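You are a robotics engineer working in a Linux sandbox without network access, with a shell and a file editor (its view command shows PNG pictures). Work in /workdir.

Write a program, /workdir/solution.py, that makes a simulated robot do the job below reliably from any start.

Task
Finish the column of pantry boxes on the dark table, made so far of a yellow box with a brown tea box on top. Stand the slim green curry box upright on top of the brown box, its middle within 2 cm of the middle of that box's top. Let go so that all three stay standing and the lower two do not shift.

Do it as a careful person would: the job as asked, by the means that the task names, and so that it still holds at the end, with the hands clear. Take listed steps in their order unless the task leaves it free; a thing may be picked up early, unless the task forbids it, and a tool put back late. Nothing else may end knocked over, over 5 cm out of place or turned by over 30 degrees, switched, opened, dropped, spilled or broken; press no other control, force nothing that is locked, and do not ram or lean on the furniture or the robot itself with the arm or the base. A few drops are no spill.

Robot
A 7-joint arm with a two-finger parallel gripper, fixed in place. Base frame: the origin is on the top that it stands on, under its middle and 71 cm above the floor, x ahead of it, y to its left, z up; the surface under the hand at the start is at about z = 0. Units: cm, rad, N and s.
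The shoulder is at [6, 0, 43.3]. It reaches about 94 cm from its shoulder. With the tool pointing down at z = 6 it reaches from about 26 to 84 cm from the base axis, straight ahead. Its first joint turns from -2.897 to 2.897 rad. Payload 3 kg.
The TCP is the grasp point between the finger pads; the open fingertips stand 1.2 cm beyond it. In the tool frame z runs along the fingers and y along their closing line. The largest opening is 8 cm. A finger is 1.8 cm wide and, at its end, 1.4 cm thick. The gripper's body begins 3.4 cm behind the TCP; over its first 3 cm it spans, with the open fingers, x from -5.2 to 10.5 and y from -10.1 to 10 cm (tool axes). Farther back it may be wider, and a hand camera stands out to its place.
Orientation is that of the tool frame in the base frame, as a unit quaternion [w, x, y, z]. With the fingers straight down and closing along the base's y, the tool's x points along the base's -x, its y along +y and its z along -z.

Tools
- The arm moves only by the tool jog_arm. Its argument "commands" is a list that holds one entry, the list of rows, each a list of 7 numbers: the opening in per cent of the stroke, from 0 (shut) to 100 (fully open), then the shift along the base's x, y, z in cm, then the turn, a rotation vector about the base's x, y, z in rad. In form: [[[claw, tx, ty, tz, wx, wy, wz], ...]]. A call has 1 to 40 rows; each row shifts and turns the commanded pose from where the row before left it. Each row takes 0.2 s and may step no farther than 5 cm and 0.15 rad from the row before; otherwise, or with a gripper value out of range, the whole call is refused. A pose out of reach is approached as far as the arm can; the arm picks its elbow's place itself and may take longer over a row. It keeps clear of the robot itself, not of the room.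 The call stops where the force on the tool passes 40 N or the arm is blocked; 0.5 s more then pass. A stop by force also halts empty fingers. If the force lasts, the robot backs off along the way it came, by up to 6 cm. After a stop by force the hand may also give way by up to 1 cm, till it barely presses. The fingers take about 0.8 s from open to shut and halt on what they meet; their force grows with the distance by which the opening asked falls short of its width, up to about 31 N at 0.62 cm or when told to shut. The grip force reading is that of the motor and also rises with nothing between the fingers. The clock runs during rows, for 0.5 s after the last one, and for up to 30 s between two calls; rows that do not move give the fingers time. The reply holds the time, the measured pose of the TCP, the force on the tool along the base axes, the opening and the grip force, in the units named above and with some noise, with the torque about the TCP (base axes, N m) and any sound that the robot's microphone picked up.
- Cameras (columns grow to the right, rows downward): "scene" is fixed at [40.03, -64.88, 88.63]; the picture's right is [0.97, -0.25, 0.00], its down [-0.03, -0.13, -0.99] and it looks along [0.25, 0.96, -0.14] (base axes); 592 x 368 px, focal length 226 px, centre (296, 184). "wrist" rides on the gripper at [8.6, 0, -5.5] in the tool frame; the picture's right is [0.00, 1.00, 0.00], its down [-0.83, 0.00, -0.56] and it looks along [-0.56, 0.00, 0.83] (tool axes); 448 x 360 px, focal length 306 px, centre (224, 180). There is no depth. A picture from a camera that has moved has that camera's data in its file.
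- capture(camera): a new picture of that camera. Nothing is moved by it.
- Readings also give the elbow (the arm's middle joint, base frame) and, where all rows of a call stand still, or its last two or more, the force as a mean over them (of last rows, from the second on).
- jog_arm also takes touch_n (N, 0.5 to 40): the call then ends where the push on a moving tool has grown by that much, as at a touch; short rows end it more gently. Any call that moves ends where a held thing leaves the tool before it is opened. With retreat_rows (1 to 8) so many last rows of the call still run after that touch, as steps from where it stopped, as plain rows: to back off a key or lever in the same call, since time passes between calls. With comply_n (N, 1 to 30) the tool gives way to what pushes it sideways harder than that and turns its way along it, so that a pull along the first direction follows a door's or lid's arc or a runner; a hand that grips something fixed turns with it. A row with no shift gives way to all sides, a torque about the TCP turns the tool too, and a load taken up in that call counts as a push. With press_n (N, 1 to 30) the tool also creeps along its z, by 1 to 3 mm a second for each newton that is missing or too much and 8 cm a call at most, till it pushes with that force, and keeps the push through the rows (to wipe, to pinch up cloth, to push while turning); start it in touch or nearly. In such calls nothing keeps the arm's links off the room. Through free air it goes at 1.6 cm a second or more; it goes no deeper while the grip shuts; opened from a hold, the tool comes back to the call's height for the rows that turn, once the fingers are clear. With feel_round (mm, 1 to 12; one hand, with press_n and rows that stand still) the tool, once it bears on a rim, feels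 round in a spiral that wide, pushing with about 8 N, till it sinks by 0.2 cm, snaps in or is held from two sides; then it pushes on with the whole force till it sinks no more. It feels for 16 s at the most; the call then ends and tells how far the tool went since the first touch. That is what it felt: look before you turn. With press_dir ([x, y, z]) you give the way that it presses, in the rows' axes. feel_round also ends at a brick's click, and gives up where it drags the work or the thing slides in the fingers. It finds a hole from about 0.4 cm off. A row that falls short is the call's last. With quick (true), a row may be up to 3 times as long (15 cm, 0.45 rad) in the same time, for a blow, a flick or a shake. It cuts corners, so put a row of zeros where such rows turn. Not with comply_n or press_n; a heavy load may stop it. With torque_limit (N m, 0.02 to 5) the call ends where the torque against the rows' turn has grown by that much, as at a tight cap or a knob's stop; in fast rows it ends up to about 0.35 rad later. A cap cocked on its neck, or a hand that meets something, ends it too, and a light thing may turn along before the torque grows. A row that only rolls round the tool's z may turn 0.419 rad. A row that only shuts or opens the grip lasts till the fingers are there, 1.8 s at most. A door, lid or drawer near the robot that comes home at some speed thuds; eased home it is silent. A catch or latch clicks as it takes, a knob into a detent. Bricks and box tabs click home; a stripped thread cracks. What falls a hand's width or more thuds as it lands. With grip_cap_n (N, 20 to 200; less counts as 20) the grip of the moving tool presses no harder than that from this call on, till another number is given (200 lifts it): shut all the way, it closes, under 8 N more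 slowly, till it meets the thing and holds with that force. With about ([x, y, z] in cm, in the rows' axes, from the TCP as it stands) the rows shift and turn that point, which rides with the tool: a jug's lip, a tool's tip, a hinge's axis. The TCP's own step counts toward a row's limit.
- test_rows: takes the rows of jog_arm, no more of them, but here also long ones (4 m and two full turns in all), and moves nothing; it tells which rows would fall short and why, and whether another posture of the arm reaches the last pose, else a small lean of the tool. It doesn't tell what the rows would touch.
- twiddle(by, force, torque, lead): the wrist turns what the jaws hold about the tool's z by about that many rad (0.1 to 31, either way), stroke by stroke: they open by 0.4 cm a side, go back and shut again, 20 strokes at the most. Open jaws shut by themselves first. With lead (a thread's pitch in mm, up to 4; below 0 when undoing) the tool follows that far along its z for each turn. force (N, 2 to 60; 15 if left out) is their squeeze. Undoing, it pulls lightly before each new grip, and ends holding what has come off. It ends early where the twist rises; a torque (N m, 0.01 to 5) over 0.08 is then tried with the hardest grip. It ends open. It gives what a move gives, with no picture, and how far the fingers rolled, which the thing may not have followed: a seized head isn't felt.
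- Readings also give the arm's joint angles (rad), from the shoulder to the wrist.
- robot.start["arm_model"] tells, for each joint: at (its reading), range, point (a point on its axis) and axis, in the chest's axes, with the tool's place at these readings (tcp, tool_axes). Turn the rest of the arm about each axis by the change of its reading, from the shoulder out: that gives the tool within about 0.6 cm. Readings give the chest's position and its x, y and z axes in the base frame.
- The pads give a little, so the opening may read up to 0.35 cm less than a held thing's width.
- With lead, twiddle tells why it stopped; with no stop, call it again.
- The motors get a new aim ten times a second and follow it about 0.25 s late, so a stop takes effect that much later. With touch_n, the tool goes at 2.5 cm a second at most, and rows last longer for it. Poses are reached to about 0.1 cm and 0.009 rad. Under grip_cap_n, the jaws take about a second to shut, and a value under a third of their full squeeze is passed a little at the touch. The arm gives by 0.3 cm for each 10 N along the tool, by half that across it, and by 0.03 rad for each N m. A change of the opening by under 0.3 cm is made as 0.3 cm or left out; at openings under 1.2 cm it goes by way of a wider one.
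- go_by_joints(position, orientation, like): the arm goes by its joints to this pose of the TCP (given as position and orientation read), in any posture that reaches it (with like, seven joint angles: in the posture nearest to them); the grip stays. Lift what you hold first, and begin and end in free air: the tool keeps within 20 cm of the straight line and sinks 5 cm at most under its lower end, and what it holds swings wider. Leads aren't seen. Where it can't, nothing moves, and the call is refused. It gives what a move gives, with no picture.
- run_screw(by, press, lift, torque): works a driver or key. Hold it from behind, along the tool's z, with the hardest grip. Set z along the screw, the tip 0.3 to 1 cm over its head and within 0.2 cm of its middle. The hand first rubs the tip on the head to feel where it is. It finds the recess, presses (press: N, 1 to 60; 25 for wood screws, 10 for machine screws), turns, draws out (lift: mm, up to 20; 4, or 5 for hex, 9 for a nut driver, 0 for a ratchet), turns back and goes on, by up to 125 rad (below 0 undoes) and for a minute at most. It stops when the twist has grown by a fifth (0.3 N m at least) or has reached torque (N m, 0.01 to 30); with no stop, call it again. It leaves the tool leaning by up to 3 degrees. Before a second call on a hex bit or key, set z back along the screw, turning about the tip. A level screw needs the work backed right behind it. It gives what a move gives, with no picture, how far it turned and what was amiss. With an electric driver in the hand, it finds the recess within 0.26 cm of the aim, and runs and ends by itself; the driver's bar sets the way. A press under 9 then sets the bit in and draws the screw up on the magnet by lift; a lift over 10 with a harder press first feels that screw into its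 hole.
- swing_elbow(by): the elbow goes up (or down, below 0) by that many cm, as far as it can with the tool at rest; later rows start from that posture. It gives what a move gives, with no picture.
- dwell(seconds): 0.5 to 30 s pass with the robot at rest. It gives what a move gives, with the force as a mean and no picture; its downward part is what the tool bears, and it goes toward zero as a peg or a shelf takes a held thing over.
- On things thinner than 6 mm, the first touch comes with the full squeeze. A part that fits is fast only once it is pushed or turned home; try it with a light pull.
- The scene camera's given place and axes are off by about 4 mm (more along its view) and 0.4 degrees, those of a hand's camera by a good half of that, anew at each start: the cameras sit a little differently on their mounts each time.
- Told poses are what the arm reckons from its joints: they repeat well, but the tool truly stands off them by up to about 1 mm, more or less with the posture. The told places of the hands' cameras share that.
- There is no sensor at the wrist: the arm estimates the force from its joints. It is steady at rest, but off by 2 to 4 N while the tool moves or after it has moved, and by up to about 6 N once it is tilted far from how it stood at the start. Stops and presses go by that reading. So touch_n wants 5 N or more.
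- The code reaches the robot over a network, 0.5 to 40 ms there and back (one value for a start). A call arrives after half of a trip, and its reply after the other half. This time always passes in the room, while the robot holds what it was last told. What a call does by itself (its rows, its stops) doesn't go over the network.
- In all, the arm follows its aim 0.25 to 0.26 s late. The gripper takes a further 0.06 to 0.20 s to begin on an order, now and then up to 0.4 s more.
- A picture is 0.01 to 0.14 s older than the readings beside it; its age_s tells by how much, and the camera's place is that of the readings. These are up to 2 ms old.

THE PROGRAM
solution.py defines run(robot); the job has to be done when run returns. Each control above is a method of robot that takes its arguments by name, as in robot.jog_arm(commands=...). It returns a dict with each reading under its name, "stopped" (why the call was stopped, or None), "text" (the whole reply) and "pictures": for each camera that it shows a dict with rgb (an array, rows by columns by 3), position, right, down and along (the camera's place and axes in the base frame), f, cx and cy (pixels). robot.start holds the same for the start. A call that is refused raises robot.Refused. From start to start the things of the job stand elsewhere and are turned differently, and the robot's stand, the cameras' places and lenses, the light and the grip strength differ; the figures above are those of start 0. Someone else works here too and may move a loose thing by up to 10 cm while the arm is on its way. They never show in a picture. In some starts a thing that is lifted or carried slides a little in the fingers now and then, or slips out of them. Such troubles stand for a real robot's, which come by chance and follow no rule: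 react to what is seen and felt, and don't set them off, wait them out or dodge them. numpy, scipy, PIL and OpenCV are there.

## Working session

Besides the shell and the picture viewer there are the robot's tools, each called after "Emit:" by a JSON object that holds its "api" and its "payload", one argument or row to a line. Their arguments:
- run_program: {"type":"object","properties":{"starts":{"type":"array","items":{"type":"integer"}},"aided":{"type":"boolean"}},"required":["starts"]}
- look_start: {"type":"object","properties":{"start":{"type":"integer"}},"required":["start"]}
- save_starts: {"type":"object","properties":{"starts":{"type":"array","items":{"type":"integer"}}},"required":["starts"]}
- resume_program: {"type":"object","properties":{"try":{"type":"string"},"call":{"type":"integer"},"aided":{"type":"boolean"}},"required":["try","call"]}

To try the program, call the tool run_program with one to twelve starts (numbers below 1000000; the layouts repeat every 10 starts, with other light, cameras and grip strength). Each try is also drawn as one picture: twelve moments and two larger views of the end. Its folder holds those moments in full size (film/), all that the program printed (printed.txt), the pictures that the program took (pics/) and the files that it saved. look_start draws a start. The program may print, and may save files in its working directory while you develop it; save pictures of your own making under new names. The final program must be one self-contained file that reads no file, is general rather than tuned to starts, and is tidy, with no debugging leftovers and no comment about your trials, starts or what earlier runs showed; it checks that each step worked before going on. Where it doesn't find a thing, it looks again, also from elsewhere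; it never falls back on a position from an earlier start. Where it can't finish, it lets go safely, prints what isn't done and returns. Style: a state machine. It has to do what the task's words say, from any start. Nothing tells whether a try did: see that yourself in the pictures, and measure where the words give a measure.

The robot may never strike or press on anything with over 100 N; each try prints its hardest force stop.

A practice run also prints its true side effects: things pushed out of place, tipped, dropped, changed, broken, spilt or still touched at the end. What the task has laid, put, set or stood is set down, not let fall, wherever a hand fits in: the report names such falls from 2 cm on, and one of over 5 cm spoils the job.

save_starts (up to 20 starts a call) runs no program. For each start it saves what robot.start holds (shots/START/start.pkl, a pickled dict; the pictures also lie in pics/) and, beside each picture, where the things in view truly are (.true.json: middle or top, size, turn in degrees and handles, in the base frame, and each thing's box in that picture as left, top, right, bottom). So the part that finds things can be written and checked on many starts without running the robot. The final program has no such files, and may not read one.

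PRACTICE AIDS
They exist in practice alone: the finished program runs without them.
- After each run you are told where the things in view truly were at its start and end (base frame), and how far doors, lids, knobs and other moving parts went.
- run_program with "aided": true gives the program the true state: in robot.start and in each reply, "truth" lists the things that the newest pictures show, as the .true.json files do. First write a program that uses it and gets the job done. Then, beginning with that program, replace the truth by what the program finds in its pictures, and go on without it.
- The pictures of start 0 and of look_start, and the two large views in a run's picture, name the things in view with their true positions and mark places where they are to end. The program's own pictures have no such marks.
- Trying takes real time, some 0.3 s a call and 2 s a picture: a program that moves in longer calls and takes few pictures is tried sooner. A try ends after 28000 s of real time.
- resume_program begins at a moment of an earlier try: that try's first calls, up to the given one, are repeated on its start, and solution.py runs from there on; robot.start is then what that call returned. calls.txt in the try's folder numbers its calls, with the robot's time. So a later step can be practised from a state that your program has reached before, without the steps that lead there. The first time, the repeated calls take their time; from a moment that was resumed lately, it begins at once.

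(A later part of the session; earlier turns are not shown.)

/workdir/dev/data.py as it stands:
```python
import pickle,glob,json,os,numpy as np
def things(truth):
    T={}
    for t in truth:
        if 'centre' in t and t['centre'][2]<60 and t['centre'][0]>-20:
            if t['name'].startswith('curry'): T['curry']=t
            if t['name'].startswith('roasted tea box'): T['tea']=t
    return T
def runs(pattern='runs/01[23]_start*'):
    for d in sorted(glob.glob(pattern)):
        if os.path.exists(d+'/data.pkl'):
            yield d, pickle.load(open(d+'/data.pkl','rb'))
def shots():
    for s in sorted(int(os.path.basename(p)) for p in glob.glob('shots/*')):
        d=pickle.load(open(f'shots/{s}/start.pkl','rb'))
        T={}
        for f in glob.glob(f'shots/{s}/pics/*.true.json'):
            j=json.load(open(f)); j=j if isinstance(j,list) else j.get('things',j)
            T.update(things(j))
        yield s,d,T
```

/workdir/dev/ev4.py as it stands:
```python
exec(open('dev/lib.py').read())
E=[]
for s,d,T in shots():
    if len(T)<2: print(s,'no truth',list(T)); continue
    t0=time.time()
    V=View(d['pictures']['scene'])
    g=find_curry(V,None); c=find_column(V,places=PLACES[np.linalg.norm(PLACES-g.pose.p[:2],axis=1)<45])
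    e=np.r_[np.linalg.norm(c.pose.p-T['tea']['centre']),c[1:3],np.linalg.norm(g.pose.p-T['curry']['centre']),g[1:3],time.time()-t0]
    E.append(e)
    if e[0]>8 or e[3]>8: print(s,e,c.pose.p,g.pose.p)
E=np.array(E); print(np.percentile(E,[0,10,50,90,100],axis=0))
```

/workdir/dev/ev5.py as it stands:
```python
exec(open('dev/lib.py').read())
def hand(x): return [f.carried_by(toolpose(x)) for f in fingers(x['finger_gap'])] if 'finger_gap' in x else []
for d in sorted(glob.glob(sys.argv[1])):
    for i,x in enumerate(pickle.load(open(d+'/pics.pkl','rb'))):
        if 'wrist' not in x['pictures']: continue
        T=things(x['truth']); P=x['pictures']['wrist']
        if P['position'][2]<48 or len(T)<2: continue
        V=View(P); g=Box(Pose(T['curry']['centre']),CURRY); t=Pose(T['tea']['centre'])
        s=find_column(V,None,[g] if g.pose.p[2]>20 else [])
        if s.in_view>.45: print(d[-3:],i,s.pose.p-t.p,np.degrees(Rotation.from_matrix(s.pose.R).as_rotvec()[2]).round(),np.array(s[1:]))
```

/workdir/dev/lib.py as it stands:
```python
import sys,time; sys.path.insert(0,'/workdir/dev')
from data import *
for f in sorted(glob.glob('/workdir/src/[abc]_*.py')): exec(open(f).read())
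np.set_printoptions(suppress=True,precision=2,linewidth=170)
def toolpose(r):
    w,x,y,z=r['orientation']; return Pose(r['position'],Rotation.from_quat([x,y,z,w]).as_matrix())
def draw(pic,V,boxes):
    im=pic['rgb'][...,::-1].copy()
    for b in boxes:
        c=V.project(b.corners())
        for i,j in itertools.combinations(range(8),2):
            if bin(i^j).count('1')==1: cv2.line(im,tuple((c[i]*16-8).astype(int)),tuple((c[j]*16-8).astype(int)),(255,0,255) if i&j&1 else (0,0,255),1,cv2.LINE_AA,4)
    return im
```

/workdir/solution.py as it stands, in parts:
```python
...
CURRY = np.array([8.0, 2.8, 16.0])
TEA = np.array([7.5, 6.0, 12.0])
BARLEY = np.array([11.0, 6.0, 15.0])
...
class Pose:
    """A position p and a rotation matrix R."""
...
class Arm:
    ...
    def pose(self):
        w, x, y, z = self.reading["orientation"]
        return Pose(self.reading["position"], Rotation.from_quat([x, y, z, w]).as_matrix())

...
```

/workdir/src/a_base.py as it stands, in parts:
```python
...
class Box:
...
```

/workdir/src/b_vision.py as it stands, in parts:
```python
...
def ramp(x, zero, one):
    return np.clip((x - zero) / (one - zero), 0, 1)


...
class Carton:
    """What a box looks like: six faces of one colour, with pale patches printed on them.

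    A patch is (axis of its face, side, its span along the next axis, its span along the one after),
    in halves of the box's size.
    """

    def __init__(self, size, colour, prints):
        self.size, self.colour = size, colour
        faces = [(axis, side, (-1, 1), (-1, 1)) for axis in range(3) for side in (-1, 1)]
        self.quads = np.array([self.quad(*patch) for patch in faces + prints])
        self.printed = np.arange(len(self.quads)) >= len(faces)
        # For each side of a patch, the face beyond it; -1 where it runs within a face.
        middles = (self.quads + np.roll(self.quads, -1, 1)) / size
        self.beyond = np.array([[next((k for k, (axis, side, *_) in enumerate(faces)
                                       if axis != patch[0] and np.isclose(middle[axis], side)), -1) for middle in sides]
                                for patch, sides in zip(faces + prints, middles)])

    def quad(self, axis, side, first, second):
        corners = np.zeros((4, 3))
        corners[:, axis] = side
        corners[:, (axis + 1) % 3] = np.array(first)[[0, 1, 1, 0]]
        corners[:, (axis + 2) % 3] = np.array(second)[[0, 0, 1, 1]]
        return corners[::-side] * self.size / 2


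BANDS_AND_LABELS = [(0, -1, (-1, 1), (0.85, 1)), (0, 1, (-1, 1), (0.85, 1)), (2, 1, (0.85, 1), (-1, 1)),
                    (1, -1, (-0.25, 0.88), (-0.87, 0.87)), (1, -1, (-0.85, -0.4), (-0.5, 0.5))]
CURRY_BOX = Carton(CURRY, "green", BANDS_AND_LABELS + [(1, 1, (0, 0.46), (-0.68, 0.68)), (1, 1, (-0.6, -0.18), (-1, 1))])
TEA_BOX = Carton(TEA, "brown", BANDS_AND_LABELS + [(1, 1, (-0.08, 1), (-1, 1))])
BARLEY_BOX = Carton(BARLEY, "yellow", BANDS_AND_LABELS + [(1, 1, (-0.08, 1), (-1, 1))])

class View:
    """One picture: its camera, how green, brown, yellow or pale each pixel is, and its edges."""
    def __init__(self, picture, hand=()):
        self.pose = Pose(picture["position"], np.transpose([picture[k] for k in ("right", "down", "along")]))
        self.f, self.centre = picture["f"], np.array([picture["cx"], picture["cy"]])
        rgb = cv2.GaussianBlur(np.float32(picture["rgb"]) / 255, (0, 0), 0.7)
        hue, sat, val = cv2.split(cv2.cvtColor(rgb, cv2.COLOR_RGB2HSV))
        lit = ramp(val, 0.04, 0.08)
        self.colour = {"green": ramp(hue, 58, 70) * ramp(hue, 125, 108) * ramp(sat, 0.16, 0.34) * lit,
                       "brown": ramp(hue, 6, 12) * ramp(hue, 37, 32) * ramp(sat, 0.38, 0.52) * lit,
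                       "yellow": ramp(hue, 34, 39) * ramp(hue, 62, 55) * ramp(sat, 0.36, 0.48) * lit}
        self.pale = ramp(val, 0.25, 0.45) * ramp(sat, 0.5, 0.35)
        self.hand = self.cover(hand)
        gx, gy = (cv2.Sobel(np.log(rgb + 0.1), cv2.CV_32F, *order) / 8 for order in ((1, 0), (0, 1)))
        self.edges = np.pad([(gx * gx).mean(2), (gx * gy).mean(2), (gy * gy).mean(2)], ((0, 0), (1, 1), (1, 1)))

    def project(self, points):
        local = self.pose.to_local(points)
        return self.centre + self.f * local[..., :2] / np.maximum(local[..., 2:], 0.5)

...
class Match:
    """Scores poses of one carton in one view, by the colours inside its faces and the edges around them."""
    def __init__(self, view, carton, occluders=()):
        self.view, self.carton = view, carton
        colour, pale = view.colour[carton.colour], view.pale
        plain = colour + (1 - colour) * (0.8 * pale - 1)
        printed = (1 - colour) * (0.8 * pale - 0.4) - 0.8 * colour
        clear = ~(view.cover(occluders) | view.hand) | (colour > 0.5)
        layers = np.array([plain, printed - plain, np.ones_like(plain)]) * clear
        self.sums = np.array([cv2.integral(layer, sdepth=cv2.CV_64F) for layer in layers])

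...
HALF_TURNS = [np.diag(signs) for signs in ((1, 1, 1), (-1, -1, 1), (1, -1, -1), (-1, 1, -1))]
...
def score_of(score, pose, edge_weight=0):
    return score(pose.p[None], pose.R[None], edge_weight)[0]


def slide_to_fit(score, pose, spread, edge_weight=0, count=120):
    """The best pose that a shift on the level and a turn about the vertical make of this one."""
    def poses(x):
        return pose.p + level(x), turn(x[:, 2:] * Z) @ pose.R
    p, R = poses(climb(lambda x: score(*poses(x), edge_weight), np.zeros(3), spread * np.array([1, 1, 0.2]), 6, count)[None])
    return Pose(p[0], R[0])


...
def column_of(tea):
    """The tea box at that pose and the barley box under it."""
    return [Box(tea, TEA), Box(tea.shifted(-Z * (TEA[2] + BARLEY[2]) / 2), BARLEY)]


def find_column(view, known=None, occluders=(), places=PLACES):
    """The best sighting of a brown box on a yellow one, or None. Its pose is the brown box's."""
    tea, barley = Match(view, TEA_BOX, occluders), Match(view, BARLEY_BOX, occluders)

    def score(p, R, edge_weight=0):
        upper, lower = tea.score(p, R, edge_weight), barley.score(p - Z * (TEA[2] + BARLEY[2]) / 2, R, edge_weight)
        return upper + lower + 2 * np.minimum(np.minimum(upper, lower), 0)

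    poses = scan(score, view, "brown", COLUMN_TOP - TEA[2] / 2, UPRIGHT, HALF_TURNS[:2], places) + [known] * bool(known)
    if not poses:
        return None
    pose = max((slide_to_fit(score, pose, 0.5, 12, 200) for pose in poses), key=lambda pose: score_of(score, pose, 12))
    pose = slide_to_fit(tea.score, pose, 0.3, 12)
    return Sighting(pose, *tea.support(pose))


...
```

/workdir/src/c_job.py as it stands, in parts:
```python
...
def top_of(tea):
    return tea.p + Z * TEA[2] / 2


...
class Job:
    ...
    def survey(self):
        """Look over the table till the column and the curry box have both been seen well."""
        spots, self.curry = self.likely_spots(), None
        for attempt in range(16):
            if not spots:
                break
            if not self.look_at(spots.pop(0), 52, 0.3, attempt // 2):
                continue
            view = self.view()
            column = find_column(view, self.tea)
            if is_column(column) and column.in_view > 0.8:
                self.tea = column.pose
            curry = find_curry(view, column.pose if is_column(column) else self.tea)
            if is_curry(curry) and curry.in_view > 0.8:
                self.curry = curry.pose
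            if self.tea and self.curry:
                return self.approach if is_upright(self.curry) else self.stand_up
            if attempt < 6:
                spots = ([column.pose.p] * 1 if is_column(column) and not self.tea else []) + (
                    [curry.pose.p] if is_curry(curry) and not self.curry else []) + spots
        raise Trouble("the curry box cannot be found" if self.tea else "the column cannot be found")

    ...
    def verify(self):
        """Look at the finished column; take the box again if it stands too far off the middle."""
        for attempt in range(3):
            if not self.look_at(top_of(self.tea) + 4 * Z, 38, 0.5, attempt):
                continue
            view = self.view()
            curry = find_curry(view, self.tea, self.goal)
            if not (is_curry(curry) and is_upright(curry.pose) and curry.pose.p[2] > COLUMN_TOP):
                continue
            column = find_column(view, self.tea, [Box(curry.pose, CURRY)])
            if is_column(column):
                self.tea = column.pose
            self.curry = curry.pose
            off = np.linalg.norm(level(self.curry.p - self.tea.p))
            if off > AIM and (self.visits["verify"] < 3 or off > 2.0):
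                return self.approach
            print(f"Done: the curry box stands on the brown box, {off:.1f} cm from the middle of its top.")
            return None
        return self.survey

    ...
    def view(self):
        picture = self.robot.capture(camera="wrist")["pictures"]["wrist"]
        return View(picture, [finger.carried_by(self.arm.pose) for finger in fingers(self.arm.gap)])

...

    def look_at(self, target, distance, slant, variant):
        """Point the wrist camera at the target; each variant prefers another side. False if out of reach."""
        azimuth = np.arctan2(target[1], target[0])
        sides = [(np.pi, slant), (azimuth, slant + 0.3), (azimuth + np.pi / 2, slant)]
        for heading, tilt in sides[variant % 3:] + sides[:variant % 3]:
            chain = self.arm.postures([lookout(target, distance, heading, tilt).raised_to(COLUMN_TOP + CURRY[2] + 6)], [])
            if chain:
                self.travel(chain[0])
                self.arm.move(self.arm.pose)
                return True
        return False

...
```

```bash
cd /workdir && python - <<'EOF'
exec(open('dev/lib.py').read())
ims=[]
for d,i in (('207',0),('201',0),('201',9)):
    x=pickle.load(open(f'runs/021_start{d}/pics.pkl','rb'))[i]; P=x['pictures']['wrist']; V=View(P); T=things(x['truth'])
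    s=find_column(V); c=V.project(np.array(T['tea']['centre'])+4*Z)
    for im in (P['rgb'][...,::-1].copy(),draw(P,V,column_of(s.pose)[:1])):
        ims.append(cv2.resize(cv2.getRectSubPix(im,(100,150),tuple(map(float,c))),None,fx=3,fy=3,interpolation=cv2.INTER_CUBIC))
cv2.imwrite('dev/z.png',np.hstack(ims))
EOF
```

```text
(no output)
```

View /workdir/dev/z.png

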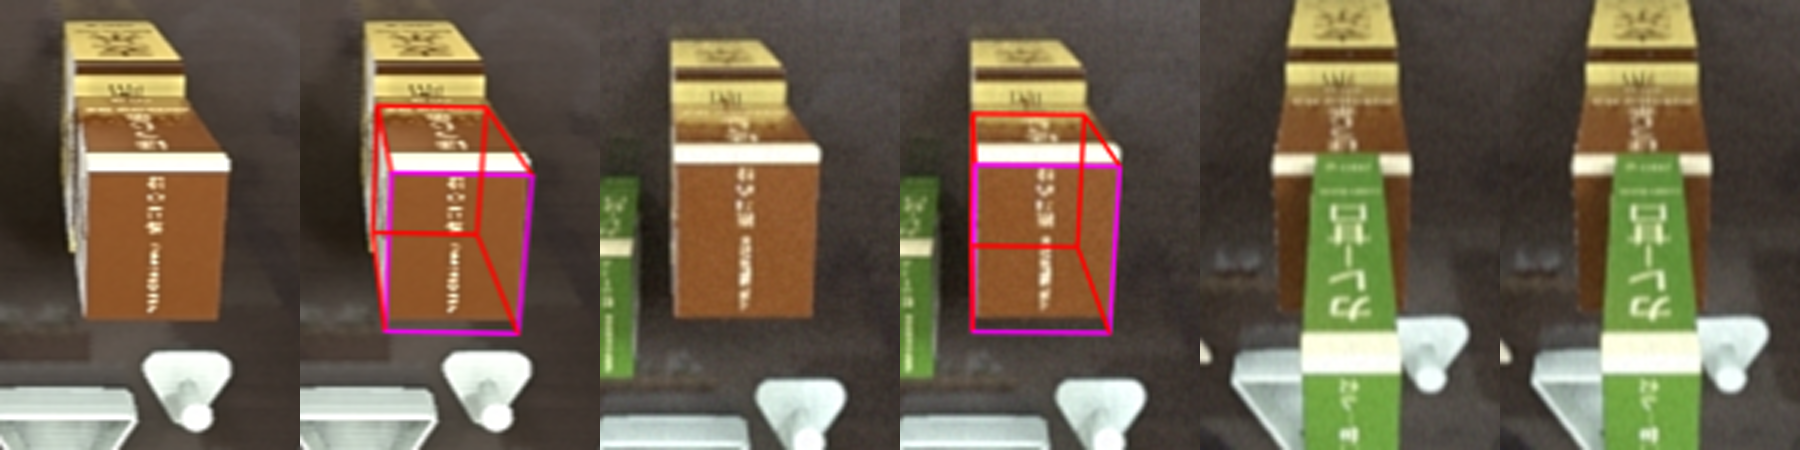

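```bash
cd /workdir && python - <<'EOF'
s=open('src/b_vision.py').read()
s=s.replace('''    in halves of the box's size.
    """

    def __init__(self, size, colour, prints):
        self.size, self.colour = size, colour
''','''    in halves of the box's size. Its glossy faces may mirror the colour of a neighbour.
    """

    def __init__(self, size, colour, mirrored, prints):
        self.size, self.colour, self.mirrored = size, colour, mirrored
''')
s=s.replace('Carton(CURRY, "green", BANDS_AND_LABELS + [(1, 1, (0, 0.46), (-0.68, 0.68)), (1, 1, (-0.6, -0.18), (-1, 1))])','Carton(CURRY, "green", None,\n                   BANDS_AND_LABELS + [(1, 1, (0, 0.46), (-0.68, 0.68)), (1, 1, (-0.6, -0.18), (-1, 1))])')
s=s.replace('Carton(TEA, "brown", ','Carton(TEA, "brown", "yellow", ').replace('Carton(BARLEY, "yellow", ','Carton(BARLEY, "yellow", "brown", ')
s=s.replace('''        plain = colour + (1 - colour) * (0.8 * pale - 1)
        printed = (1 - colour) * (0.8 * pale - 0.4) - 0.8 * colour
''','''        plain = colour + (1 - colour) * (0.8 * np.maximum(pale, view.colour.get(carton.mirrored, 0)) - 1)
        printed = (1 - colour) * (1.4 * pale - 1) - 0.8 * colour
''')
s=s.replace("self.pale = ramp(val, 0.25, 0.45) * ramp(sat, 0.5, 0.35)","self.pale = ramp(val, 0.27, 0.45) * ramp(sat, 0.52, 0.4)")
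open('src/b_vision.py','w').write(s)
s=open('src/c_job.py').read()
s=s.replace('''    def look_at(self, target, distance, slant, variant):
        """Point the wrist camera at the target; each variant prefers another side. False if out of reach."""
        azimuth = np.arctan2(target[1], target[0])
        sides = [(np.pi, slant), (azimuth, slant + 0.3), (azimuth + np.pi / 2, slant)]''','''    def look_at(self, target, distance, heading, slant, variant):
        """Point the wrist camera at the target; each variant prefers another side. False if out of reach."""
        azimuth = np.arctan2(target[1], target[0])
        sides = [(heading, slant), (azimuth, slant + 0.3), (azimuth + np.pi / 2, slant)]''')
s=s.replace("self.look_at(spots.pop(0), 52, 0.3, attempt // 2)","self.look_at(spots.pop(0), 52, np.pi, 0.3, attempt // 2)")
s=s.replace("self.look_at(top_of(self.tea) + 4 * Z, 38, 0.5, attempt)","self.look_at(top_of(self.tea) + 3 * Z, 38, np.pi - 0.7, 0.65, attempt)")
open('src/c_job.py','w').write(s)
EOF
python dev/ev5.py 'runs/021_*'; python dev/ev4.py | tail -22;  cat src/[abc]_*.py dev/trace.py > solution.py
```

```text
200 0 [ 0.18 -0.18  0.  ] 179.0 [0.6  0.74 1.  ]
200 5 [ 0.08 -0.04  0.  ] -0.0 [0.76 0.77 1.  ]
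200 9 [-0.    0.37  0.  ] 170.0 [0.47 0.6  0.49]
201 0 [0.03 0.39 0.  ] -180.0 [0.57 0.77 1.  ]
201 5 [0.09 0.33 0.  ] 0.0 [0.72 0.75 1.  ]
201 9 [0.08 0.9  0.  ] 169.0 [0.32 0.6  0.53]
202 0 [ 0.11 -0.15  0.  ] 179.0 [0.59 0.74 1.  ]
202 5 [ 0.2  -0.05  0.  ] -0.0 [0.77 0.78 1.  ]
202 9 [-0.06  0.55  0.  ] 169.0 [0.47 0.59 0.5 ]
207 0 [-0.14 -0.04  0.  ] 178.0 [0.65 0.72 1.  ]
207 8 [-0.7 -0.1  0. ] 180.0 [0.71 0.71 1.  ]
207 14 [-0.69 -0.15  0.  ] 179.0 [0.71 0.71 1.  ]
207 19 [ 0.19 -0.17  0.  ] 0.0 [0.82 0.79 1.  ]
207 23 [ 0.28 -0.41  0.  ] 10.0 [0.44 0.59 0.53]
9 [31.2  -0.06  0.35 46.73  0.27  0.21  1.07] [60.58 43.82 21.  ] [77.35 68.95  1.4 ]
14 [37.73  0.27  0.46  1.04  0.14  0.7   1.3 ] [45.47 84.41 21.  ] [20.46 64.89  8.  ]
31 [35.61  0.07  0.23  0.43  0.86  0.76  1.25] [57.79 72.26 21.  ] [21.55 56.44  8.  ]
53 [24.99  0.07  0.48  0.24  0.9   0.77  1.21] [51.25 63.14 21.  ] [22.85 62.48  8.  ]
56 [ 1.84  0.6   0.79 17.49  0.11  0.71  2.  ] [30.84 51.64 21.  ] [18.87 77.1   1.4 ]
71 [2.58 0.47 0.79 9.31 0.21 0.65 1.63] [31.38 52.18 21.  ] [20.76 65.03  4.  ]
102 [36.02 -0.05  0.46  0.54  0.82  0.78  1.01] [64.03 61.81 21.  ] [25.95 75.42  8.  ]
[[ 0.12 -0.14  0.23  0.15  0.11  0.21  0.92]
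 [ 0.25  0.03  0.74  0.25  0.43  0.77  1.06]
 [ 0.56  0.52  0.79  0.63  0.84  0.8   1.47]
 [ 1.69  0.61  0.82  1.6   0.92  0.85  1.96]
 [37.73  0.83  0.84 46.73  0.97  0.87  2.41]]
```

```bash
cd /workdir && python - <<'EOF'
s=open('src/b_vision.py').read()
s=s.replace("(1.4 * pale - 1) - 0.8 * colour","(0.8 * pale - 0.4) - 0.8 * colour")
s=s.replace("ramp(val, 0.27, 0.45) * ramp(sat, 0.52, 0.4)","ramp(val, 0.25, 0.45) * ramp(sat, 0.52, 0.4)")
s=s.replace('''"brown", BANDS_AND_LABELS + [(1, 1, (-0.08, 1), (-1, 1))])''','''"brown", [])''')
s=s.replace('''        plain = colour + (1 - colour) * (0.8 * np.maximum(pale, view.colour.get(carton.mirrored, 0)) - 1)
''','''        plain = colour + (1 - colour) * (np.maximum(0.8 * pale, view.colour.get(carton.mirrored, 0)) - 1)
''')
s=s.replace('''    pose = slide_to_fit(tea.score, pose, 0.3, 12)
''','''    pose = max((slide_to_fit(tea.score, Pose(pose.p, pose.R @ flip), 0.4, 8) for flip in HALF_TURNS[:2]),
               key=lambda pose: score_of(tea.score, pose, 8))
''')
open('src/b_vision.py','w').write(s)
EOF
python dev/ev5.py 'runs/021_*'; python dev/ev4.py | tail -22;  cat src/[abc]_*.py dev/trace.py > solution.py
```

```text
200 0 [-0.38 -0.19  0.  ] 180.0 [0.69 0.72 1.  ]
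200 5 [ 0.08 -0.04  0.  ] 0.0 [0.78 0.77 1.  ]
200 9 [0.01 0.31 0.  ] 170.0 [0.52 0.6  0.49]
201 0 [-0.64  0.33  0.  ] 180.0 [0.66 0.72 1.  ]
201 5 [0.08 0.33 0.  ] 0.0 [0.74 0.75 1.  ]
201 9 [0.01 0.86 0.  ] 169.0 [0.39 0.6  0.52]
202 0 [ 0.16 -0.12  0.  ] -0.0 [0.75 0.8  1.  ]
202 5 [ 0.21 -0.05  0.  ] -0.0 [0.79 0.78 1.  ]
202 9 [ 0.22 -0.05  0.  ] 0.0 [0.72 0.71 0.51]
207 0 [-0.72 -0.13  0.  ] 179.0 [0.74 0.69 1.  ]
207 8 [-0.71 -0.12  0.  ] 179.0 [0.73 0.71 1.  ]
207 14 [-0.7  -0.17  0.  ] 179.0 [0.73 0.71 1.  ]
207 19 [ 0.18 -0.17  0.  ] 0.0 [0.83 0.79 1.  ]
207 20 [-21.01  24.78   0.  ] 125.0 [-0.54  0.21  0.63]
207 23 [ 0.26 -0.34  0.  ] 10.0 [0.5  0.58 0.53]
0 [53.87  0.56  0.53  0.6   0.7   0.8   1.27] [ 38.65 102.11  21.  ] [11.52 65.55  8.  ]
40 [55.99  0.43  0.51  0.93  0.6   0.77  1.28] [ 42.51 103.19  21.  ] [12.15 64.28  8.  ]
70 [54.39  0.83  0.37  0.6   0.7   0.78  2.15] [ 39.28 102.48  21.  ] [11.92 65.79  8.  ]
90 [51.44 -0.31  0.53  1.03  0.75  0.81  2.02] [40.8  98.96 21.  ] [12.75 64.49  8.  ]
104 [69.62  0.8   0.3   1.94  0.5   0.77  2.16] [ 64.42 110.52  21.  ] [18.86 62.67  8.  ]
[[ 0.06 -0.31  0.3   0.1   0.21  0.71  0.93]
 [ 0.23 -0.01  0.71  0.25  0.55  0.77  1.14]
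 [ 0.62  0.55  0.79  0.6   0.84  0.8   1.51]
 [ 1.67  0.64  0.82  1.35  0.92  0.85  2.02]
 [69.62  0.84  0.84  2.66  0.96  0.87  2.27]]
```

```bash
cd /workdir && python - <<'EOF'
exec(open('dev/lib.py').read())
for d,i in (('207',0),('201',0),('200',0),('201',9)):
    x=pickle.load(open(f'runs/021_start{d}/pics.pkl','rb'))[i]; P=x['pictures']['wrist']; V=View(P); T=things(x['truth'])
    g=Box(Pose(T['curry']['centre']),CURRY)
    M=Match(V,TEA_BOX,[g] if i else []); t=Pose(T['tea']['centre'])
    s=find_column(V,None,[g] if i else [])
    a=slide_to_fit(M.score,t,.3,8)
    print(d,i,'found',s.pose.p-t.p,[round(score_of(M.score,s.pose,e)) for e in (1e-6,8)],'true',a.p-t.p,[round(score_of(M.score,a,e)) for e in (1e-6,8)])
    for flip in HALF_TURNS[:2]:
        print('   ',[int(score_of(M.score,Pose(a.p+dx*X,a.R@flip),8)) for dx in np.arange(-1,.61,.2)])
EOF
```

```text
207 0 found [-0.72 -0.13  0.  ] [2478, 5145] true [-0.07 -0.03  0.  ] [2589, 5030]
    [3634, 3864, 4097, 4321, 4792, 5029, 4770, 4200, 3940]
    [4643, 4925, 5077, 4935, 4978, 4988, 4756, 4340, 4101]
201 0 found [-0.64  0.33  0.  ] [2123, 4874] true [0.03 0.33 0.  ] [2333, 4829]
    [3446, 3629, 3810, 4009, 4478, 4828, 4647, 4068, 3808]
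    [4476, 4732, 4850, 4701, 4684, 4790, 4639, 4216, 3968]
200 0 found [-0.38 -0.19  0.  ] [2337, 5106] true [ 0.2  -0.15  0.  ] [2567, 5072]
    [3467, 3693, 3953, 4121, 4587, 5072, 4817, 4293, 4099]
    [4455, 4766, 5073, 4914, 4842, 4935, 4679, 4330, 4107]
201 9 found [0.01 0.86 0.  ] [655, 2944] true [0.18 0.24 0.  ] [985, 2743]
    [2309, 2361, 2400, 2547, 2687, 2743, 2594, 2376, 2219]
    [2454, 2487, 2475, 2534, 2574, 2571, 2461, 2257, 2122]
```

```bash
cd /workdir && python - <<'EOF'
s=open('src/b_vision.py').read()
s=s.replace('''    pose = max((slide_to_fit(tea.score, Pose(pose.p, pose.R @ flip), 0.4, 8) for flip in HALF_TURNS[:2]),
               key=lambda pose: score_of(tea.score, pose, 8))
''','''    pose = max((slide_to_fit(tea.score, Pose(pose.p, pose.R @ flip), 0.4, 8) for flip in HALF_TURNS[:2]),
               key=lambda pose: score_of(tea.score, pose, 1))
''')
open('src/b_vision.py','w').write(s)
EOF
python dev/ev5.py 'runs/021_*'; cat src/[abc]_*.py dev/trace.py > solution.py
cat > dev/sum.py <<'EOF'
import sys,glob,re
for d in sorted(glob.glob(sys.argv[1])):
    try: L=open(d+'/trace.txt').read().splitlines()
    except Exception as e: print(d,'no trace'); continue
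    print(d.split('/')[-1],' '.join(l.split()[0][:4] for l in L if l and not l.startswith(' ')))
    if len(sys.argv)>2:
        for l in L:
            if re.search(sys.argv[2],l): print('    ',l[:140].strip())
EOF
```

```text
200 0 [ 0.19 -0.16  0.  ] -0.0 [0.76 0.78 1.  ]
200 5 [ 0.08 -0.04  0.  ] 0.0 [0.78 0.77 1.  ]
200 9 [ 0.33 -0.15  0.  ] 0.0 [0.67 0.71 0.51]
201 0 [0.03 0.34 0.  ] -0.0 [0.73 0.8  1.  ]
201 5 [0.08 0.33 0.  ] 0.0 [0.74 0.75 1.  ]
201 9 [-0.15 -0.04  0.  ] 11.0 [0.49 0.52 0.47]
202 0 [ 0.16 -0.12  0.  ] -0.0 [0.75 0.8  1.  ]
202 5 [ 0.21 -0.05  0.  ] -0.0 [0.79 0.78 1.  ]
202 9 [ 0.22 -0.05  0.  ] 0.0 [0.72 0.71 0.51]
207 0 [-0.07 -0.03  0.  ] -1.0 [0.78 0.77 1.  ]
207 8 [-0.05 -0.07  0.  ] -0.0 [0.77 0.77 1.  ]
207 14 [-0.03 -0.1   0.  ] -0.0 [0.77 0.78 1.  ]
207 19 [ 0.18 -0.17  0.  ] 0.0 [0.83 0.79 1.  ]
207 20 [-20.85  23.8    0.  ] -54.0 [-0.5   0.27  0.7 ]
207 23 [-0.39 -0.32  0.  ] -170.0 [0.61 0.56 0.49]
```

Emit:
{"api": "run_program", "payload": {
  "starts": [16,24,74,90,95,203,204,205,206,208,209,210],
  "aided": true
}}

```text
start 16: the program ran to its end; ended at 62 s after 40 calls; force stops 0; side effects: none; picture: runs/022_start16/film.png
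truly, at the start (base frame, cm): curry roux box middle [18.8, 60.9, 8.0], turned 180.0 degrees; roasted tea box middle [30.0, 50.0, 21.0], turned 180.0 degrees; sencha tin middle [-30.7, 50.7, 78.5], turned 81.0 degrees; rice cooker cancel key middle [-13.6, 34.8, 16.8], slid to -0.0 (shut 0.0, open 0.2); rice cooker start key middle [-13.6, 45.2, 16.8], slid to -0.0 (shut 0.0, open 0.2); sencha tin middle [-30.7, 59.1, 78.5], turned 66.0 degrees; sencha tin middle [-39.2, 50.7, 78.5], turned 99.0 degrees
truly, at the end (base frame, cm): curry roux box middle [30.1, 50.1, 35.0], turned 180.0 degrees; roasted tea box middle [30.0, 50.0, 21.0], turned 180.0 degrees
truly, parts that move: rice cooker cancel key slides from 0 (shut) to 2 (open) mm: -0 at the start, -0 to -0 on the way, -0 at the end; rice cooker start key slides from 0 (shut) to 2 (open) mm: -0 at the start, -0 to -0 on the way, -0 at the end; hot water pot lid turns from 0 (shut) to 85 (open) degrees: -0 at the start, -0 to -0 on the way, -0 at the end; black cabinet door turns from 0 (shut) to 85 (open) degrees: 0 at the start, 0 to 0 on the way, 0 at the end; dumpling press leaf turns from 0 (shut) to 180 (open) degrees: -0 at the start, -0 to -0 on the way, -0 at the end
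Done: the curry box stands on the brown box, 0.1 cm from the middle of its top.

start 24: the program ran to its end; ended at 87 s after 61 calls; force stops 0; side effects: none; picture: runs/022_start24/film.png
truly, at the start (base frame, cm): curry roux box middle [19.5, 64.5, 8.0], turned 180.0 degrees; roasted tea box middle [30.0, 50.0, 21.0], turned 180.0 degrees; sencha tin middle [-30.7, 50.7, 78.5], turned 81.0 degrees; sencha tin middle [-30.7, 59.1, 78.5], turned 66.0 degrees; sencha tin middle [-39.2, 50.7, 78.5], turned 99.0 degrees
truly, at the end (base frame, cm): curry roux box middle [29.9, 49.5, 35.0], turned 180.0 degrees; roasted tea box middle [30.0, 50.0, 21.0], turned 180.0 degrees
truly, parts that move: rice cooker lid turns from 0 (shut) to 88 (open) degrees: -0 at the start, -0 to -0 on the way, -0 at the end; hot water pot lid turns from 0 (shut) to 85 (open) degrees: -0 at the start, -0 to -0 on the way, -0 at the end; black cabinet door turns from 0 (shut) to 85 (open) degrees: 0 at the start, 0 to 0 on the way, 0 at the end; dumpling press leaf turns from 0 (shut) to 180 (open) degrees: -0 at the start, -0 to -0 on the way, -0 at the end; rice cooker cancel key slides from 0 (shut) to 2 (open) mm: -0 at the start, -0 to -0 on the way, -0 at the end
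The curry box has slid in the fingers.
Done: the curry box stands on the brown box, 0.3 cm from the middle of its top.

start 74: the program ran to its end; ended at 64 s after 40 calls; force stops 0; side effects: none; picture: runs/022_start74/film.png
truly, at the start (base frame, cm): curry roux box middle [19.5, 64.5, 8.0], turned 180.0 degrees; roasted tea box middle [30.0, 50.0, 21.0], turned 180.0 degrees; sencha tin middle [-39.2, 50.7, 78.5], turned 99.0 degrees; rice cooker cancel key middle [-13.6, 34.8, 16.8], slid to -0.0 (shut 0.0, open 0.2); rice cooker start key middle [-13.6, 45.2, 16.8], slid to -0.0 (shut 0.0, open 0.2)
truly, at the end (base frame, cm): curry roux box middle [30.1, 50.0, 35.0], turned 179.0 degrees; roasted tea box middle [30.0, 50.0, 21.0], turned 180.0 degrees
truly, parts that move: rice cooker cancel key slides from 0 (shut) to 2 (open) mm: -0 at the start, -0 to -0 on the way, -0 at the end; rice cooker start key slides from 0 (shut) to 2 (open) mm: -0 at the start, -0 to -0 on the way, -0 at the end; rice cooker lid turns from 0 (shut) to 88 (open) degrees: -0 at the start, -0 to -0 on the way, -0 at the end; hot water pot lid turns from 0 (shut) to 85 (open) degrees: -0 at the start, -0 to -0 on the way, -0 at the end; black cabinet door turns from 0 (shut) to 85 (open) degrees: 0 at the start, 0 to 0 on the way, 0 at the end; dumpling press leaf turns from 0 (shut) to 180 (open) degrees: -0 at the start, -0 to -0 on the way, -0 at the end
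Done: the curry box stands on the brown box, 0.2 cm from the middle of its top.

start 90: the program ran to its end; ended at 64 s after 41 calls; force stops 0; side effects: none; picture: runs/022_start90/film.png
truly, at the start (base frame, cm): curry roux box middle [12.0, 65.2, 8.0], turned 180.0 degrees; roasted tea box middle [25.0, 50.0, 21.0], turned 180.0 degrees; rice cooker cancel key middle [-18.6, 34.8, 16.8], slid to -0.0 (shut 0.0, open 0.2); rice cooker start key middle [-18.6, 45.2, 16.8], slid to -0.0 (shut 0.0, open 0.2); rice cooker lid middle [-31.9, 40.0, 18.4], turned to -0.0 degrees (shut 0.0, open 88.0)
truly, at the end (base frame, cm): curry roux box middle [25.1, 50.0, 35.0], turned -180.0 degrees; roasted tea box middle [25.0, 50.0, 21.0], turned 180.0 degrees
truly, parts that move: rice cooker cancel key slides from 0 (shut) to 2 (open) mm: -0 at the start, -0 to -0 on the way, -0 at the end; rice cooker start key slides from 0 (shut) to 2 (open) mm: -0 at the start, -0 to -0 on the way, -0 at the end; rice cooker lid turns from 0 (shut) to 88 (open) degrees: -0 at the start, -0 to -0 on the way, -0 at the end; dumpling press leaf turns from 0 (shut) to 180 (open) degrees: -0 at the start, -0 to -0 on the way, -0 at the end
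Done: the curry box stands on the brown box, 0.1 cm from the middle of its top.

start 95: the program ran to its end; ended at 63 s after 41 calls; force stops 0; side effects: none; picture: runs/022_start95/film.png
truly, at the start (base frame, cm): curry roux box middle [18.6, 67.2, 8.0], turned 180.0 degrees; roasted tea box middle [25.0, 50.0, 21.0], turned 180.0 degrees; sencha tin middle [-35.7, 50.7, 78.5], turned 81.0 degrees; sencha tin middle [-35.8, 59.1, 78.5], turned 66.0 degrees; sencha tin middle [-44.2, 50.6, 78.5], turned 99.0 degrees; roasted tea box middle [-35.1, 68.7, 79.0], turned 90.0 degrees; rice cooker cancel key middle [-18.6, 34.8, 16.8], slid to -0.0 (shut 0.0, open 0.2); rice cooker start key middle [-18.6, 45.2, 16.8], slid to -0.0 (shut 0.0, open 0.2); rice cooker lid middle [-31.9, 40.0, 18.4], turned to -0.0 degrees (shut 0.0, open 88.0)
truly, at the end (base frame, cm): curry roux box middle [25.0, 49.8, 35.0], turned 180.0 degrees; roasted tea box middle [25.0, 50.0, 21.0], turned -180.0 degrees
truly, parts that move: rice cooker cancel key slides from 0 (shut) to 2 (open) mm: -0 at the start, -0 to -0 on the way, -0 at the end; rice cooker start key slides from 0 (shut) to 2 (open) mm: -0 at the start, -0 to -0 on the way, -0 at the end; rice cooker lid turns from 0 (shut) to 88 (open) degrees: -0 at the start, -0 to -0 on the way, -0 at the end; hot water unlock key slides from 0 (shut) to 2 (open) mm: -0 at the start, -0 to -0 on the way, -0 at the end; hot water key slides from 0 (shut) to 2 (open) mm: -0 at the start, -0 to -0 on the way, -0 at the end; dumpling press leaf turns from 0 (shut) to 180 (open) degrees: -0 at the start, -0 to -0 on the way, -0 at the end
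Done: the curry box stands on the brown box, 0.1 cm from the middle of its top.

start 203: the program ran to its end; ended at 47 s after 30 calls; force stops 0; side effects: none; picture: runs/022_start203/film.png
truly, at the start (base frame, cm): curry roux box middle [22.7, 62.3, 8.0], turned 180.0 degrees; roasted tea box middle [30.0, 50.0, 21.0], turned 180.0 degrees; hot water unlock key middle [-16.2, 70.8, 24.3], slid to -0.0 (shut 0.0, open 0.2); rice cooker start key middle [-13.6, 45.2, 16.8], slid to -0.0 (shut 0.0, open 0.2); hot water key middle [-16.2, 75.2, 24.3], slid to -0.0 (shut 0.0, open 0.2); rice cooker cancel key middle [-13.6, 34.8, 16.8], slid to -0.0 (shut 0.0, open 0.2); hot water pot lid middle [-29.3, 73.0, 25.5], turned to -0.0 degrees (shut 0.0, open 85.0); rice cooker lid middle [-26.9, 40.0, 18.4], turned to -0.0 degrees (shut 0.0, open 88.0)
truly, at the end (base frame, cm): curry roux box middle [30.1, 49.9, 35.0], turned 180.0 degrees; roasted tea box middle [30.0, 50.0, 21.0], turned 180.0 degrees
truly, parts that move: hot water unlock key slides from 0 (shut) to 2 (open) mm: -0 at the start, -0 to -0 on the way, -0 at the end; rice cooker start key slides from 0 (shut) to 2 (open) mm: -0 at the start, -0 to -0 on the way, -0 at the end; hot water key slides from 0 (shut) to 2 (open) mm: -0 at the start, -0 to -0 on the way, -0 at the end; rice cooker cancel key slides from 0 (shut) to 2 (open) mm: -0 at the start, -0 to -0 on the way, -0 at the end; hot water pot lid turns from 0 (shut) to 85 (open) degrees: -0 at the start, -0 to -0 on the way, -0 at the end; rice cooker lid turns from 0 (shut) to 88 (open) degrees: -0 at the start, -0 to -0 on the way, -0 at the end; dumpling press leaf turns from 0 (shut) to 180 (open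) degrees: -0 at the start, -0 to -0 on the way, -0 at the end
Done: the curry box stands on the brown box, 0.1 cm from the middle of its top.

start 204: the program ran to its end; ended at 48 s after 30 calls; force stops 0; side effects: none; picture: runs/022_start204/film.png
truly, at the start (base frame, cm): curry roux box middle [19.5, 64.5, 8.0], turned 180.0 degrees; roasted tea box middle [30.0, 50.0, 21.0], turned 180.0 degrees; sencha tin middle [-39.2, 50.7, 78.5], turned 99.0 degrees
truly, at the end (base frame, cm): curry roux box middle [30.2, 50.0, 35.0], turned -179.0 degrees; roasted tea box middle [30.1, 50.1, 21.0], turned 180.0 degrees
truly, parts that move: dumpling press leaf turns from 0 (shut) to 180 (open) degrees: -0 at the start, -0 to -0 on the way, -0 at the end; rice cooker start key slides from 0 (shut) to 2 (open) mm: -0 at the start, -0 to -0 on the way, -0 at the end
Done: the curry box stands on the brown box, 0.2 cm from the middle of its top.

start 205: the program ran to its end; ended at 47 s after 30 calls; force stops 0; side effects: none; picture: runs/022_start205/film.png
truly, at the start (base frame, cm): curry roux box middle [18.6, 67.2, 8.0], turned 180.0 degrees; roasted tea box middle [25.0, 50.0, 21.0], turned 180.0 degrees; rice cooker cancel key middle [-18.6, 34.8, 16.8], slid to -0.0 (shut 0.0, open 0.2); rice cooker start key middle [-18.6, 45.2, 16.8], slid to -0.0 (shut 0.0, open 0.2)
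truly, at the end (base frame, cm): curry roux box middle [24.9, 49.8, 35.0], turned 180.0 degrees; roasted tea box middle [25.0, 50.0, 21.0], turned 180.0 degrees
truly, parts that move: rice cooker cancel key slides from 0 (shut) to 2 (open) mm: -0 at the start, -0 to -0 on the way, -0 at the end; rice cooker start key slides from 0 (shut) to 2 (open) mm: -0 at the start, -0 to -0 on the way, -0 at the end; hot water unlock key slides from 0 (shut) to 2 (open) mm: -0 at the start, -0 to -0 on the way, -0 at the end; hot water key slides from 0 (shut) to 2 (open) mm: -0 at the start, -0 to -0 on the way, -0 at the end; dumpling press leaf turns from 0 (shut) to 180 (open) degrees: -0 at the start, -0 to -0 on the way, -0 at the end
Done: the curry box stands on the brown box, 0.3 cm from the middle of its top.

start 206: the program ran to its end; ended at 48 s after 30 calls; force stops 0; side effects: none; picture: runs/022_start206/film.png
truly, at the start (base frame, cm): curry roux box middle [18.8, 60.9, 8.0], turned 180.0 degrees; roasted tea box middle [30.0, 50.0, 21.0], turned 180.0 degrees; rice cooker start key middle [-13.6, 45.2, 16.8], slid to -0.0 (shut 0.0, open 0.2); rice cooker cancel key middle [-13.6, 34.8, 16.8], slid to -0.0 (shut 0.0, open 0.2); hot water unlock key middle [-16.2, 70.8, 24.3], slid to -0.0 (shut 0.0, open 0.2); rice cooker lid middle [-26.9, 40.0, 18.4], turned to -0.0 degrees (shut 0.0, open 88.0); hot water key middle [-16.2, 75.2, 24.3], slid to -0.0 (shut 0.0, open 0.2)
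truly, at the end (base frame, cm): curry roux box middle [30.1, 50.0, 35.0], turned 179.0 degrees; roasted tea box middle [30.0, 50.0, 21.0], turned -180.0 degrees
truly, parts that move: rice cooker start key slides from 0 (shut) to 2 (open) mm: -0 at the start, -0 to -0 on the way, -0 at the end; rice cooker cancel key slides from 0 (shut) to 2 (open) mm: -0 at the start, -0 to -0 on the way, -0 at the end; hot water unlock key slides from 0 (shut) to 2 (open) mm: -0 at the start, -0 to -0 on the way, -0 at the end; rice cooker lid turns from 0 (shut) to 88 (open) degrees: -0 at the start, -0 to -0 on the way, -0 at the end; hot water key slides from 0 (shut) to 2 (open) mm: -0 at the start, -0 to -0 on the way, -0 at the end; dumpling press leaf turns from 0 (shut) to 180 (open) degrees: -0 at the start, -0 to -0 on the way, -0 at the end
Done: the curry box stands on the brown box, 0.1 cm from the middle of its top.

start 208: the program ran to its end; ended at 47 s after 30 calls; force stops 0; side effects: none; picture: runs/022_start208/film.png
truly, at the start (base frame, cm): curry roux box middle [21.8, 68.7, 8.0], turned 180.0 degrees; roasted tea box middle [30.0, 50.0, 21.0], turned 180.0 degrees
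truly, at the end (base frame, cm): curry roux box middle [30.1, 50.0, 35.0], turned 180.0 degrees; roasted tea box middle [30.0, 50.0, 21.0], turned 180.0 degrees
truly, parts that move: hot water unlock key slides from 0 (shut) to 2 (open) mm: -0 at the start, -0 to -0 on the way, -0 at the end; hot water key slides from 0 (shut) to 2 (open) mm: -0 at the start, -0 to -0 on the way, -0 at the end; dumpling press leaf turns from 0 (shut) to 180 (open) degrees: -0 at the start, -0 to -0 on the way, -0 at the end; rice cooker start key slides from 0 (shut) to 2 (open) mm: -0 at the start, -0 to -0 on the way, -0 at the end
Done: the curry box stands on the brown box, 0.0 cm from the middle of its top.

start 209: the program ran to its end; ended at 50 s after 30 calls; force stops 0; side effects: none; picture: runs/022_start209/film.png
truly, at the start (base frame, cm): curry roux box middle [31.1, 68.0, 8.0], turned 180.0 degrees; roasted tea box middle [30.0, 50.0, 21.0], turned 180.0 degrees; hot water unlock key middle [-16.2, 70.8, 24.3], slid to -0.0 (shut 0.0, open 0.2); rice cooker start key middle [-13.6, 45.2, 16.8], slid to -0.0 (shut 0.0, open 0.2); hot water key middle [-16.2, 75.2, 24.3], slid to -0.0 (shut 0.0, open 0.2); rice cooker cancel key middle [-13.6, 34.8, 16.8], slid to -0.0 (shut 0.0, open 0.2)
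truly, at the end (base frame, cm): curry roux box middle [30.0, 50.0, 35.0], turned 180.0 degrees; roasted tea box middle [30.0, 50.0, 21.0], turned 180.0 degrees
truly, parts that move: hot water unlock key slides from 0 (shut) to 2 (open) mm: -0 at the start, -0 to -0 on the way, -0 at the end; rice cooker start key slides from 0 (shut) to 2 (open) mm: -0 at the start, -0 to -0 on the way, -0 at the end; hot water key slides from 0 (shut) to 2 (open) mm: -0 at the start, -0 to -0 on the way, -0 at the end; rice cooker cancel key slides from 0 (shut) to 2 (open) mm: -0 at the start, -0 to -0 on the way, -0 at the end; dumpling press leaf turns from 0 (shut) to 180 (open) degrees: -0 at the start, -0 to -0 on the way, -0 at the end
Done: the curry box stands on the brown box, 0.2 cm from the middle of its top.

start 210: the program ran to its end; ended at 49 s after 30 calls; force stops 0; side effects: none; picture: runs/022_start210/film.png
truly, at the start (base frame, cm): curry roux box middle [12.0, 65.2, 8.0], turned 180.0 degrees; roasted tea box middle [25.0, 50.0, 21.0], turned 180.0 degrees
truly, at the end (base frame, cm): curry roux box middle [25.2, 50.2, 35.0], turned 179.0 degrees; roasted tea box middle [25.0, 50.0, 21.0], turned 180.0 degrees
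truly, parts that move: dumpling press leaf turns from 0 (shut) to 180 (open) degrees: -0 at the start, -0 to -0 on the way, -0 at the end; rice cooker start key slides from 0 (shut) to 2 (open) mm: -0 at the start, -0 to -0 on the way, -0 at the end; rice cooker cancel key slides from 0 (shut) to 2 (open) mm: -0 at the start, -0 to -0 on the way, -0 at the end
Done: the curry box stands on the brown box, 0.2 cm from the middle of its top.
```

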